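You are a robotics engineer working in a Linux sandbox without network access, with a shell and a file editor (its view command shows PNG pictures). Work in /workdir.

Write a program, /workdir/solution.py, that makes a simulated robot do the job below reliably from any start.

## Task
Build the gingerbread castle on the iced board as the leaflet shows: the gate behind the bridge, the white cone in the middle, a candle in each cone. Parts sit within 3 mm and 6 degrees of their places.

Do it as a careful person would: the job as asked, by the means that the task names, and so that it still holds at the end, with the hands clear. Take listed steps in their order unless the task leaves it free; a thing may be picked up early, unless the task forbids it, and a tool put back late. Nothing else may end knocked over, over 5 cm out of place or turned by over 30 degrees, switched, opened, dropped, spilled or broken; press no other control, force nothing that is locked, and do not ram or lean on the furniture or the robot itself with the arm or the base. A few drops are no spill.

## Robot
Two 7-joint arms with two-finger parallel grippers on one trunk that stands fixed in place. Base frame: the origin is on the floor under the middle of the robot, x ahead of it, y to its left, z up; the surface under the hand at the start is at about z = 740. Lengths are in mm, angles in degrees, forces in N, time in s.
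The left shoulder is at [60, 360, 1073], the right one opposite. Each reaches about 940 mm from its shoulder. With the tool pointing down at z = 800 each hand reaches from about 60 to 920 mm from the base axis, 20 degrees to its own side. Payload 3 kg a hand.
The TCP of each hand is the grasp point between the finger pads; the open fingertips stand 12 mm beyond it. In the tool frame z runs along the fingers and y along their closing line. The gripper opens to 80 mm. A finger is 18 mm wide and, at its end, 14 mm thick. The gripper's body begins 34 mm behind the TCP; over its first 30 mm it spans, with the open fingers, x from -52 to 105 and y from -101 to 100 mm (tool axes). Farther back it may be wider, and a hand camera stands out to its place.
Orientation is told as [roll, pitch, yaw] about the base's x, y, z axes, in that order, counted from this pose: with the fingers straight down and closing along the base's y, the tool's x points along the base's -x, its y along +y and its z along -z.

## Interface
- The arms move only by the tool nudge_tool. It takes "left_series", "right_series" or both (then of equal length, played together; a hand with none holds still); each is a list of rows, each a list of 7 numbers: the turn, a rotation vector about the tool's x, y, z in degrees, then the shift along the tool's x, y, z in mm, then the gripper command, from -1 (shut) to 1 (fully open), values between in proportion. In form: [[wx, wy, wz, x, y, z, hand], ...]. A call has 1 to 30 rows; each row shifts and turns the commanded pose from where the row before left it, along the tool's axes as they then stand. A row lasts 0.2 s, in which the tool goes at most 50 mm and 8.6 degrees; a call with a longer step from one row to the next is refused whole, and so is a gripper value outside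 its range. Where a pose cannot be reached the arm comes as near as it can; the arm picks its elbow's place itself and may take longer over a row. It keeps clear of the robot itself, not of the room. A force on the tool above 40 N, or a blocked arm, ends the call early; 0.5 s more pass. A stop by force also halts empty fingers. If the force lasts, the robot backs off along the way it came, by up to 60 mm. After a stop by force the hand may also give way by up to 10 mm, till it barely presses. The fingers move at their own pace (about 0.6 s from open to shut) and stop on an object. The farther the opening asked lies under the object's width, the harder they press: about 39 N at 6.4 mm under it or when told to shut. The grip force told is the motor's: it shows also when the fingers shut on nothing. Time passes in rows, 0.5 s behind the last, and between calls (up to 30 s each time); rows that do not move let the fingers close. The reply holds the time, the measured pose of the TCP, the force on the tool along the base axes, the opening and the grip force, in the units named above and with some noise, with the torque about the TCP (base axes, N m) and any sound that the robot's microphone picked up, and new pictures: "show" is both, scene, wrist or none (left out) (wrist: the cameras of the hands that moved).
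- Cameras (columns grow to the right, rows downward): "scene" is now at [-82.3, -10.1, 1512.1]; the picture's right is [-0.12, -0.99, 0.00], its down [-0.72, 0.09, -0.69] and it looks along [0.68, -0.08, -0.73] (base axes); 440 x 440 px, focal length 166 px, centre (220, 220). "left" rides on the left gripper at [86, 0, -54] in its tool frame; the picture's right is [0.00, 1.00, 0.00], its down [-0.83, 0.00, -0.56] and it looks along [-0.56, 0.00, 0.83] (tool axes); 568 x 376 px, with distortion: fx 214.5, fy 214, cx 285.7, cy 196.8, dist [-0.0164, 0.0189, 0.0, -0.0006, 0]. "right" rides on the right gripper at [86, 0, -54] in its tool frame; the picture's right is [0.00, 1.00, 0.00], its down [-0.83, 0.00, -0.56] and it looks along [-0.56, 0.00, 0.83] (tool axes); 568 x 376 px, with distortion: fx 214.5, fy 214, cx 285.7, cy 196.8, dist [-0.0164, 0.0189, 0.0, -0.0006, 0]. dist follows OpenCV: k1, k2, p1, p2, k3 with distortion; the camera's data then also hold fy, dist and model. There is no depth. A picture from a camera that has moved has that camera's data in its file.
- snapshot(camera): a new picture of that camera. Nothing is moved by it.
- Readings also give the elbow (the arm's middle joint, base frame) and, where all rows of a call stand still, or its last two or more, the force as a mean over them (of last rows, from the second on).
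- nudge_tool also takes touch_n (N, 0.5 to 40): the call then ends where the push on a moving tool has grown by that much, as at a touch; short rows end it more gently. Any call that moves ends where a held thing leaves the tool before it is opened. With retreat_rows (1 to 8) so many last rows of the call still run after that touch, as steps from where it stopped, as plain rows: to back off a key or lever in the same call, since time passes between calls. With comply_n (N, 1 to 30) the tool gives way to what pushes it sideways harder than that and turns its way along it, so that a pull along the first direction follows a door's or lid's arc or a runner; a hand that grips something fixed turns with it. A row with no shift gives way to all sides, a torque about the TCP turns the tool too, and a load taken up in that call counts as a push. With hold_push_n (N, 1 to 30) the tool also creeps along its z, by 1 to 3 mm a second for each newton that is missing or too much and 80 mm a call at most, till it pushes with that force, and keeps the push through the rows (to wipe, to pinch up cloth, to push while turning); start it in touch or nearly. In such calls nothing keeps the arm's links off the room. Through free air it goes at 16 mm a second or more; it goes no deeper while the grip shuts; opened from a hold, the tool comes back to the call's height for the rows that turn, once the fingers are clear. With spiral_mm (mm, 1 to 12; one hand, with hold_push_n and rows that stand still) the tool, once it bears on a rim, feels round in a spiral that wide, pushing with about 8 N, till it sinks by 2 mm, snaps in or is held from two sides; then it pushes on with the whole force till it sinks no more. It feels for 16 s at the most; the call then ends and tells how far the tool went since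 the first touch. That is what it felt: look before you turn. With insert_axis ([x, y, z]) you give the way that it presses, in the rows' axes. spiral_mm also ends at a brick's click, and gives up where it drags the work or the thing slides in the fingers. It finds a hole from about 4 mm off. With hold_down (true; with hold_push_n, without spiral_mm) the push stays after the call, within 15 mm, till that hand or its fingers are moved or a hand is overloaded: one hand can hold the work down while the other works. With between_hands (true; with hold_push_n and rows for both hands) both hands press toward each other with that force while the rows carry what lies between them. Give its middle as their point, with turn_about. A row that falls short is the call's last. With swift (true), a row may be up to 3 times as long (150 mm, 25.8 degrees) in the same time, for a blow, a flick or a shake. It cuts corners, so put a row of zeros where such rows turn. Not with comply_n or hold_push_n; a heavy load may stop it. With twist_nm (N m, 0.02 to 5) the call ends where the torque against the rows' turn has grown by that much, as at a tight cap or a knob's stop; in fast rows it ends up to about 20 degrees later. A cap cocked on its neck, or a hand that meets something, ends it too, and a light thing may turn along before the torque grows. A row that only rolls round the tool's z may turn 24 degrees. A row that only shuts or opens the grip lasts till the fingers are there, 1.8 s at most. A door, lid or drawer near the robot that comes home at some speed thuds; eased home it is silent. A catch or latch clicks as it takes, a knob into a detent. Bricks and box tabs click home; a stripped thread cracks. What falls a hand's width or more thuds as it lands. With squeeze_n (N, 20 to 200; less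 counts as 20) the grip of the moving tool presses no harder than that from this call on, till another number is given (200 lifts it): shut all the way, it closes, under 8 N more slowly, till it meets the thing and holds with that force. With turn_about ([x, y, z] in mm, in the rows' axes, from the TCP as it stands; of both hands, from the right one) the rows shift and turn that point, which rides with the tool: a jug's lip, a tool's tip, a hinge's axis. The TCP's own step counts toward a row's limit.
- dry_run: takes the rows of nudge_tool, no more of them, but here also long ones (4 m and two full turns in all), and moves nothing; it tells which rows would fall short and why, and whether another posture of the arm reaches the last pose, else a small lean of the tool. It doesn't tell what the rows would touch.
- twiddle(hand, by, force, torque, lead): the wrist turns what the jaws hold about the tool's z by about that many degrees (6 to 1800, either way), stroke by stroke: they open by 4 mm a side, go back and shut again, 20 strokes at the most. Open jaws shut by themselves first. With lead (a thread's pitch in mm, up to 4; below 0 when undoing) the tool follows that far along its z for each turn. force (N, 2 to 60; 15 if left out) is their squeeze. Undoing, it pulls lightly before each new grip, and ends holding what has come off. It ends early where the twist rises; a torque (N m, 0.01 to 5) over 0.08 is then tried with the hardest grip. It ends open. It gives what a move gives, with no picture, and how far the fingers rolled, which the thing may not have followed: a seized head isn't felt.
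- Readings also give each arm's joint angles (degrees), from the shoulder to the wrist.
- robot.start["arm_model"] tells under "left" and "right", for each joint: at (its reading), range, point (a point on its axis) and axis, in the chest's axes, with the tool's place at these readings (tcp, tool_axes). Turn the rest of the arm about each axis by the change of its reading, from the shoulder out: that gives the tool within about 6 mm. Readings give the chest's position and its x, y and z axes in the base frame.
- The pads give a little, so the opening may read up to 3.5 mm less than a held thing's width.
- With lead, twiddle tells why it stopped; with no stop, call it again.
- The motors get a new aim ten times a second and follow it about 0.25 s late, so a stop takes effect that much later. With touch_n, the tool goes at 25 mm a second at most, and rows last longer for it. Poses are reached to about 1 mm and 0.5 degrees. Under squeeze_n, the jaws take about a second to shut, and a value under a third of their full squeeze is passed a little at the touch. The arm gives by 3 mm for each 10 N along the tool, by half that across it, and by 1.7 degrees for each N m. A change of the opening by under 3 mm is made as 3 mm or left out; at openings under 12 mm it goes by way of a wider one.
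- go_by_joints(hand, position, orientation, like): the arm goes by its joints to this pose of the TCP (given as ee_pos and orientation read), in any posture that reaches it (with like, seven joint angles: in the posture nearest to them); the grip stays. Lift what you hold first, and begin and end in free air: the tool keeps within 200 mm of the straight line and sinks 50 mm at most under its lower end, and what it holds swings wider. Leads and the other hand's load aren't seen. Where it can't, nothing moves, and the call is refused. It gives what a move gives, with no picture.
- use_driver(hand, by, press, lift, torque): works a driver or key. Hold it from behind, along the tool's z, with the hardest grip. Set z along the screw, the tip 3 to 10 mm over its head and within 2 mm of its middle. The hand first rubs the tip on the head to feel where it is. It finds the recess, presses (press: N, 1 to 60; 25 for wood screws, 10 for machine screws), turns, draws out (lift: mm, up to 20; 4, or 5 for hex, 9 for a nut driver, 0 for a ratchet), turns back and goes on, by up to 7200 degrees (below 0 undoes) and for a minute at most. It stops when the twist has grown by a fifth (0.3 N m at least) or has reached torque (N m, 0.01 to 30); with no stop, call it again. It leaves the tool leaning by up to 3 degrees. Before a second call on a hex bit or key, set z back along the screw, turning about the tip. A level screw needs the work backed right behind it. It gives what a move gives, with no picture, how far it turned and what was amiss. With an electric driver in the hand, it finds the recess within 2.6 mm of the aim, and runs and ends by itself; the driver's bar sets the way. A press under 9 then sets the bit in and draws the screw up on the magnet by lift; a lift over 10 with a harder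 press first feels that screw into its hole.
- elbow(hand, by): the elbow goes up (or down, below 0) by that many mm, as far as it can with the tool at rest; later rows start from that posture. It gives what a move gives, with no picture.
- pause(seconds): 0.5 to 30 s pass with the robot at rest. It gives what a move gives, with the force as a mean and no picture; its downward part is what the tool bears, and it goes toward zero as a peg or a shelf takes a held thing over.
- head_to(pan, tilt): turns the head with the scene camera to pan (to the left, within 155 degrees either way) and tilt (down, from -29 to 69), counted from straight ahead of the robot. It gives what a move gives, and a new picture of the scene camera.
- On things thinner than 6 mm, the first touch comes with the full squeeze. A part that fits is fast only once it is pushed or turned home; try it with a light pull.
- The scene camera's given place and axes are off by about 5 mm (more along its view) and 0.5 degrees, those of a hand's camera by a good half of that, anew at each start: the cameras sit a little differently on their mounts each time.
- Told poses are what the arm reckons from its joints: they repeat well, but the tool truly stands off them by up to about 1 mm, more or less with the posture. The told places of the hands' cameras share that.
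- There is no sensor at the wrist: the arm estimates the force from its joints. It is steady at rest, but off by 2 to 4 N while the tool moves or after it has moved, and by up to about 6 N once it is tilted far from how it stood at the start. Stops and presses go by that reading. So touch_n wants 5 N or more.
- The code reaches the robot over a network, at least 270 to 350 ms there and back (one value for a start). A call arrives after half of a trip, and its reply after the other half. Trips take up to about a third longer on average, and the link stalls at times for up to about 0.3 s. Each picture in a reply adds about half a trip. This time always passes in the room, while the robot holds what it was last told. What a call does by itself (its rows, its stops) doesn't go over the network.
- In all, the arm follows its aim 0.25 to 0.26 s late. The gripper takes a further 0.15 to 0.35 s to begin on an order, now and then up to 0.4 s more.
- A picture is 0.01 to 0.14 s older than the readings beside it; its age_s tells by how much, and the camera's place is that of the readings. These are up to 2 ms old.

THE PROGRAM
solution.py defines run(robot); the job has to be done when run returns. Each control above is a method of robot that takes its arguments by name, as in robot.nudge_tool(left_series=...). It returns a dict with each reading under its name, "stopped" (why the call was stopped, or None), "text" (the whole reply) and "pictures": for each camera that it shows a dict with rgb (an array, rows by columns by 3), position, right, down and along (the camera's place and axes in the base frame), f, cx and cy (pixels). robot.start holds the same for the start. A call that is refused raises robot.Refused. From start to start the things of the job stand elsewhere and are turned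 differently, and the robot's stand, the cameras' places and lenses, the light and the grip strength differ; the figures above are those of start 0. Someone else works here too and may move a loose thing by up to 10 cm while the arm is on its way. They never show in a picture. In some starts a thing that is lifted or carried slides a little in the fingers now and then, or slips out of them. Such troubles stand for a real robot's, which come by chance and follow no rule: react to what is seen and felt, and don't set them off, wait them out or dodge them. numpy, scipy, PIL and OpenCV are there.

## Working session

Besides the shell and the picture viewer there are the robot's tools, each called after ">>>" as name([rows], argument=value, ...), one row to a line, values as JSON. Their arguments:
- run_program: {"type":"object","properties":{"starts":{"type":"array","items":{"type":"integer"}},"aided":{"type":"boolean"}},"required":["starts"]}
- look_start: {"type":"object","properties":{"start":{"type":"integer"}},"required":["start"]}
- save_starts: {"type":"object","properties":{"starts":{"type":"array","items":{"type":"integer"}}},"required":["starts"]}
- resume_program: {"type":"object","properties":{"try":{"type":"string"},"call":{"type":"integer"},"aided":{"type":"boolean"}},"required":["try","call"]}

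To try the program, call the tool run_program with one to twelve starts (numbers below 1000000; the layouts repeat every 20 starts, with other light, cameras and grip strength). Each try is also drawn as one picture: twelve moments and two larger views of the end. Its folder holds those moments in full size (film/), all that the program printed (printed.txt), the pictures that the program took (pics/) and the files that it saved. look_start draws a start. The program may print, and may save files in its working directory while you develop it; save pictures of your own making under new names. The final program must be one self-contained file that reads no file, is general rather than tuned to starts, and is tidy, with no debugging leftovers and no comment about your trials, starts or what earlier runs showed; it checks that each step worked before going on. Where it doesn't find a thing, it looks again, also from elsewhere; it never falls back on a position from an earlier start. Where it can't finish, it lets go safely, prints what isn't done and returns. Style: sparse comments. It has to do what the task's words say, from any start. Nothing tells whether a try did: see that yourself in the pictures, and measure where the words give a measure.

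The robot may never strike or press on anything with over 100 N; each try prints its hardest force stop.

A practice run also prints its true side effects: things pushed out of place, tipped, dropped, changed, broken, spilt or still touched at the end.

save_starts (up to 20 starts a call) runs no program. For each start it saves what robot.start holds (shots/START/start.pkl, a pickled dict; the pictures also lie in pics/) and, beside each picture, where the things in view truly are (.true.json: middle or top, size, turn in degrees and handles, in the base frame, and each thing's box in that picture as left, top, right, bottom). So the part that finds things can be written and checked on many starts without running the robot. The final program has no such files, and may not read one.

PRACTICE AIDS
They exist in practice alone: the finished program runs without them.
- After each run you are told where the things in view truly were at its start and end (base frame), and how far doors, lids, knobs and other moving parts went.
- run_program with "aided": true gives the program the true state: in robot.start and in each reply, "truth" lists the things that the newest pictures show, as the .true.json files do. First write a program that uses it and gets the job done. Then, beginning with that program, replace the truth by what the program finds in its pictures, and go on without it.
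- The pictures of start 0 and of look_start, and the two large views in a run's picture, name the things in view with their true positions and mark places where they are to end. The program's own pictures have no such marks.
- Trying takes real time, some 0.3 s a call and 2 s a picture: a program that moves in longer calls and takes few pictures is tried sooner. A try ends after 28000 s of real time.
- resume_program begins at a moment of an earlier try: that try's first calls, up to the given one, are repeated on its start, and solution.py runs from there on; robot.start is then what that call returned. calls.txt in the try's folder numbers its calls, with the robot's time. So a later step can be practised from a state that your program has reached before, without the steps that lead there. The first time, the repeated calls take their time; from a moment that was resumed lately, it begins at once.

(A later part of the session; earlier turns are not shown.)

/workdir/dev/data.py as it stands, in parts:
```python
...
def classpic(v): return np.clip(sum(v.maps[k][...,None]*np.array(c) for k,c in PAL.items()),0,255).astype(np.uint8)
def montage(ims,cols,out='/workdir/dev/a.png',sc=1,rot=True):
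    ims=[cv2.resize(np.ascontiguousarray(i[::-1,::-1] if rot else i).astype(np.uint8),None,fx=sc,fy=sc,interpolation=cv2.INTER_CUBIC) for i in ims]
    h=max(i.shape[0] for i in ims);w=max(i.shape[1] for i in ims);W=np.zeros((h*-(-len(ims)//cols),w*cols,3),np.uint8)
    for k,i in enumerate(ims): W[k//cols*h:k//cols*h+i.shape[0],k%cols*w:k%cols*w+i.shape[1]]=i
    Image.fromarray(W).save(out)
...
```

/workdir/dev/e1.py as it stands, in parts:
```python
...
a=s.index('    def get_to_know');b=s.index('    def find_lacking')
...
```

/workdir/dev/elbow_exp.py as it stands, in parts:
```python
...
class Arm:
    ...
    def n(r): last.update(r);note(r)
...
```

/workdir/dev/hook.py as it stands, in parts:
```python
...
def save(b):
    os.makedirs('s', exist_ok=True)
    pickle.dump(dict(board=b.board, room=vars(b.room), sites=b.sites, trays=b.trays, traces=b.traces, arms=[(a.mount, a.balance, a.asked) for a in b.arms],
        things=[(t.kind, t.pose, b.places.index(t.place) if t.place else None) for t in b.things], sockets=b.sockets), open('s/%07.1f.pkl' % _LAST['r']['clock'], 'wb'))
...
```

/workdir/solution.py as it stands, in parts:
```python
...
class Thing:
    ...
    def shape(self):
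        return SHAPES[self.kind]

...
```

View /workdir/dev/a1.png

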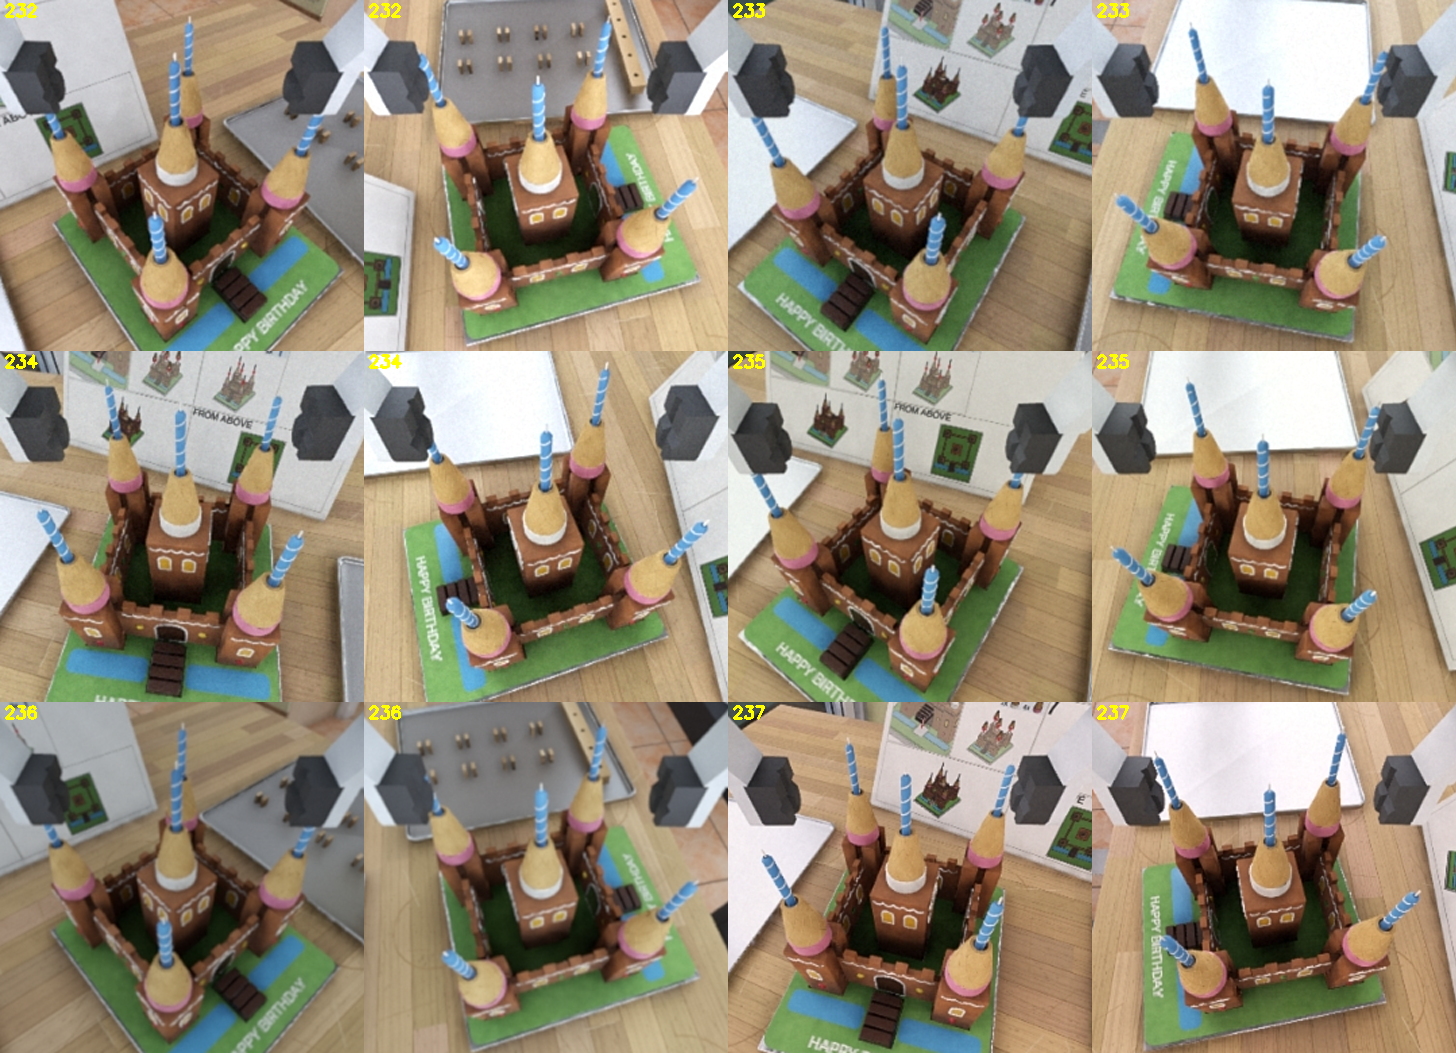

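View /workdir/dev/a2.png

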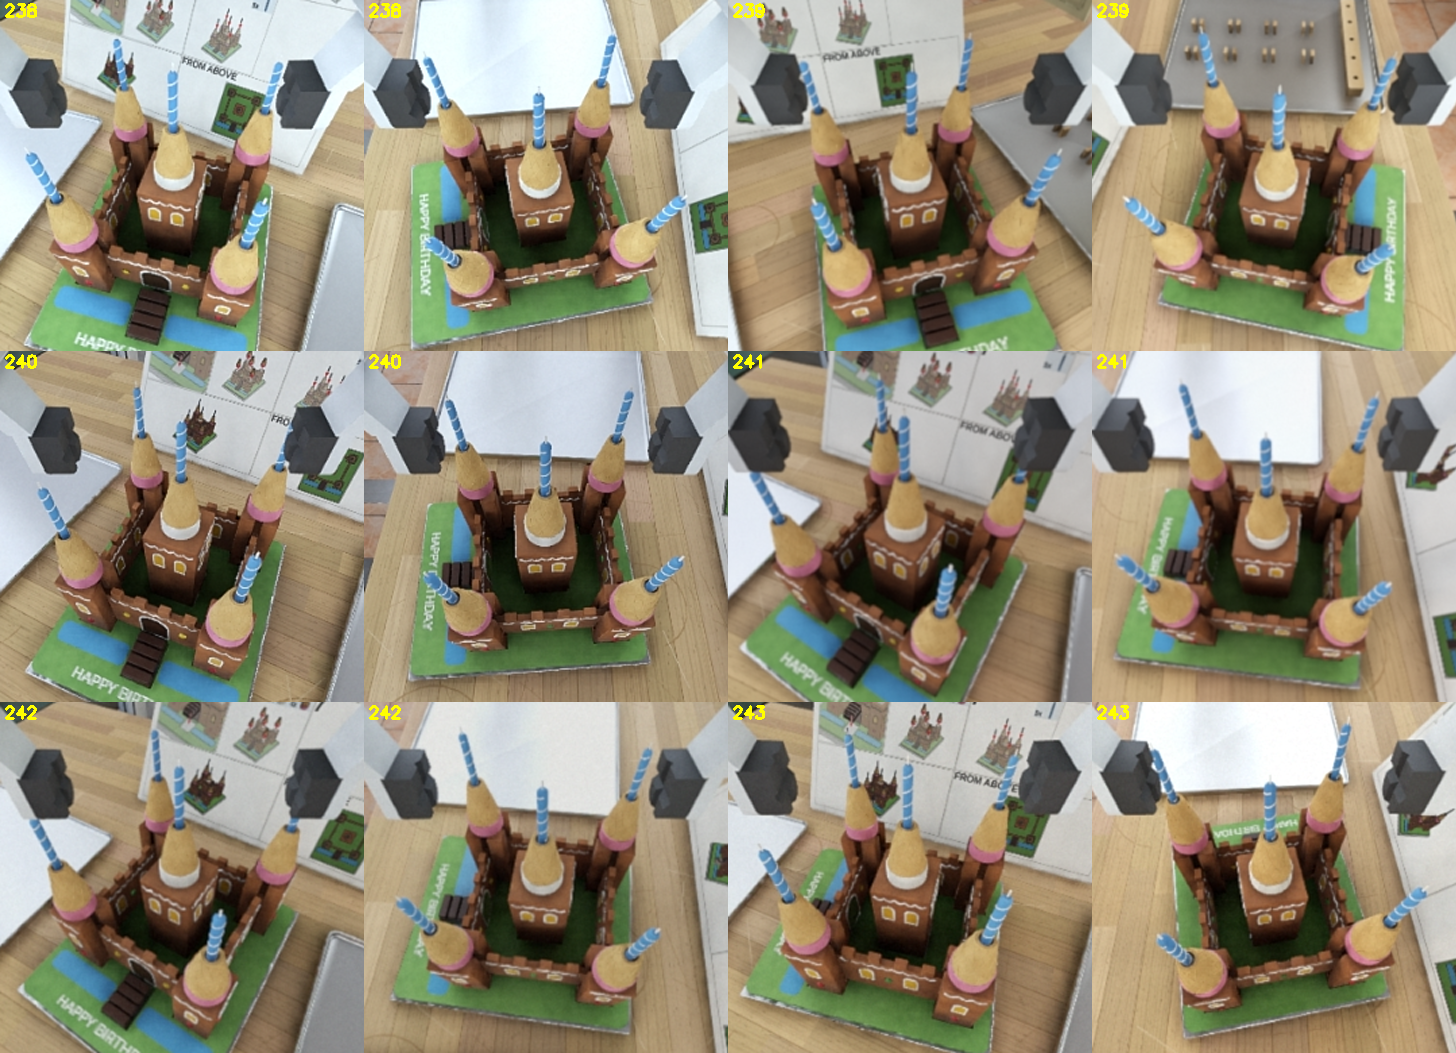

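```bash
cd /workdir; cmp solution.py runs/045_start243/solution.py && echo "file is the one that ran"; python3 - <<'E'
import ast,re,collections
s=open('solution.py').read();t=ast.parse(s)
names=collections.Counter(re.findall(r'[A-Za-z_]\w*',s))
print('used once:',[n.name for n in ast.walk(t) if isinstance(n,(ast.FunctionDef,ast.ClassDef)) and names[n.name]<2],
 [x.id for n in t.body if isinstance(n,ast.Assign) for x in n.targets if isinstance(x,ast.Name) and names[x.id]<2])
print('longest line',max(map(len,s.split('\n'))),'| prints',len(re.findall(r'\bprint\(',s)))
E
grep -n -i "trial\|debug\|todo\|start [0-9]" solution.py; sed -n 1,3p runs/045_start236/calls.txt | cut -c1-200; grep -i -c "slip\|left the tool\|thud" runs/045_start*/calls.txt
python3 - <<'E'
import glob,json,numpy as np,cv2
from PIL import Image
rows=[]
for s in (236,238,240):
    fs=[f for f in sorted(glob.glob(f'/workdir/runs/045_start{s}/film/*.png'))][6:11]
    ims=[]
    for f in fs:
        im=np.array(Image.open(f).convert('RGB'));im=cv2.resize(im,(380,int(380*im.shape[0]/im.shape[1])),interpolation=cv2.INTER_AREA)
        cv2.putText(im,f'{s} {f.split("_")[-1][:-4]}',(4,16),0,.55,(255,255,0),2);ims.append(im)
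    rows.append(np.hstack(ims))
Image.fromarray(np.vstack(rows)).save('/workdir/dev/a.png')
E
```

```text
file is the one that ran
used once: ['run'] []
longest line 120 | prints 3
1 2.6 s nudge_tool
2 4.8 s nudge_tool
3 5.8 s nudge_tool
runs/045_start232/calls.txt:0
runs/045_start233/calls.txt:0
runs/045_start234/calls.txt:0
runs/045_start235/calls.txt:0
runs/045_start236/calls.txt:0
runs/045_start237/calls.txt:0
runs/045_start238/calls.txt:0
runs/045_start239/calls.txt:0
runs/045_start240/calls.txt:0
runs/045_start241/calls.txt:0
runs/045_start242/calls.txt:0
runs/045_start243/calls.txt:0
```

View /workdir/runs/045_start238/film.png

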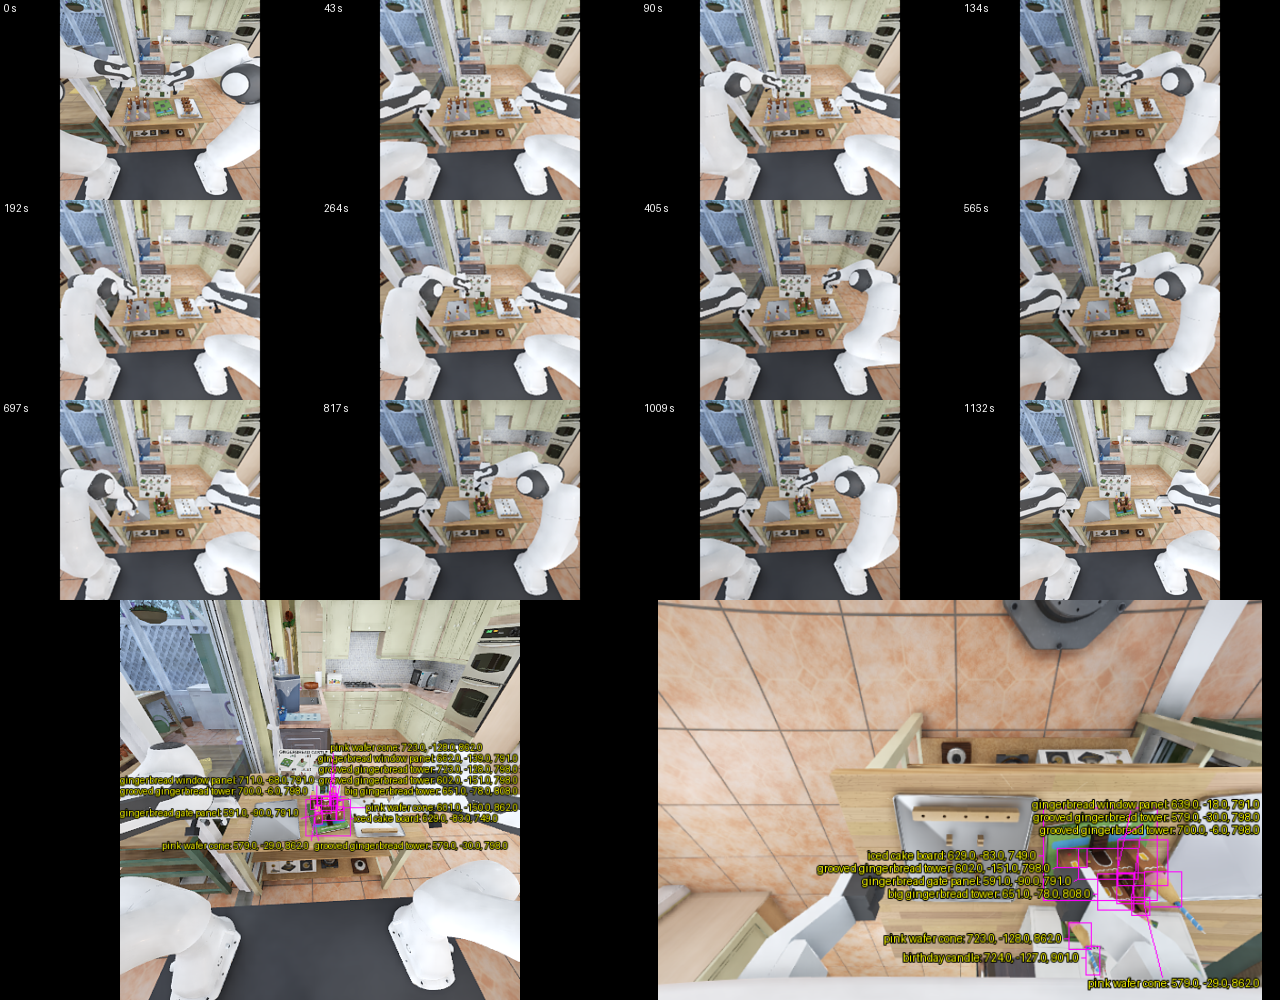

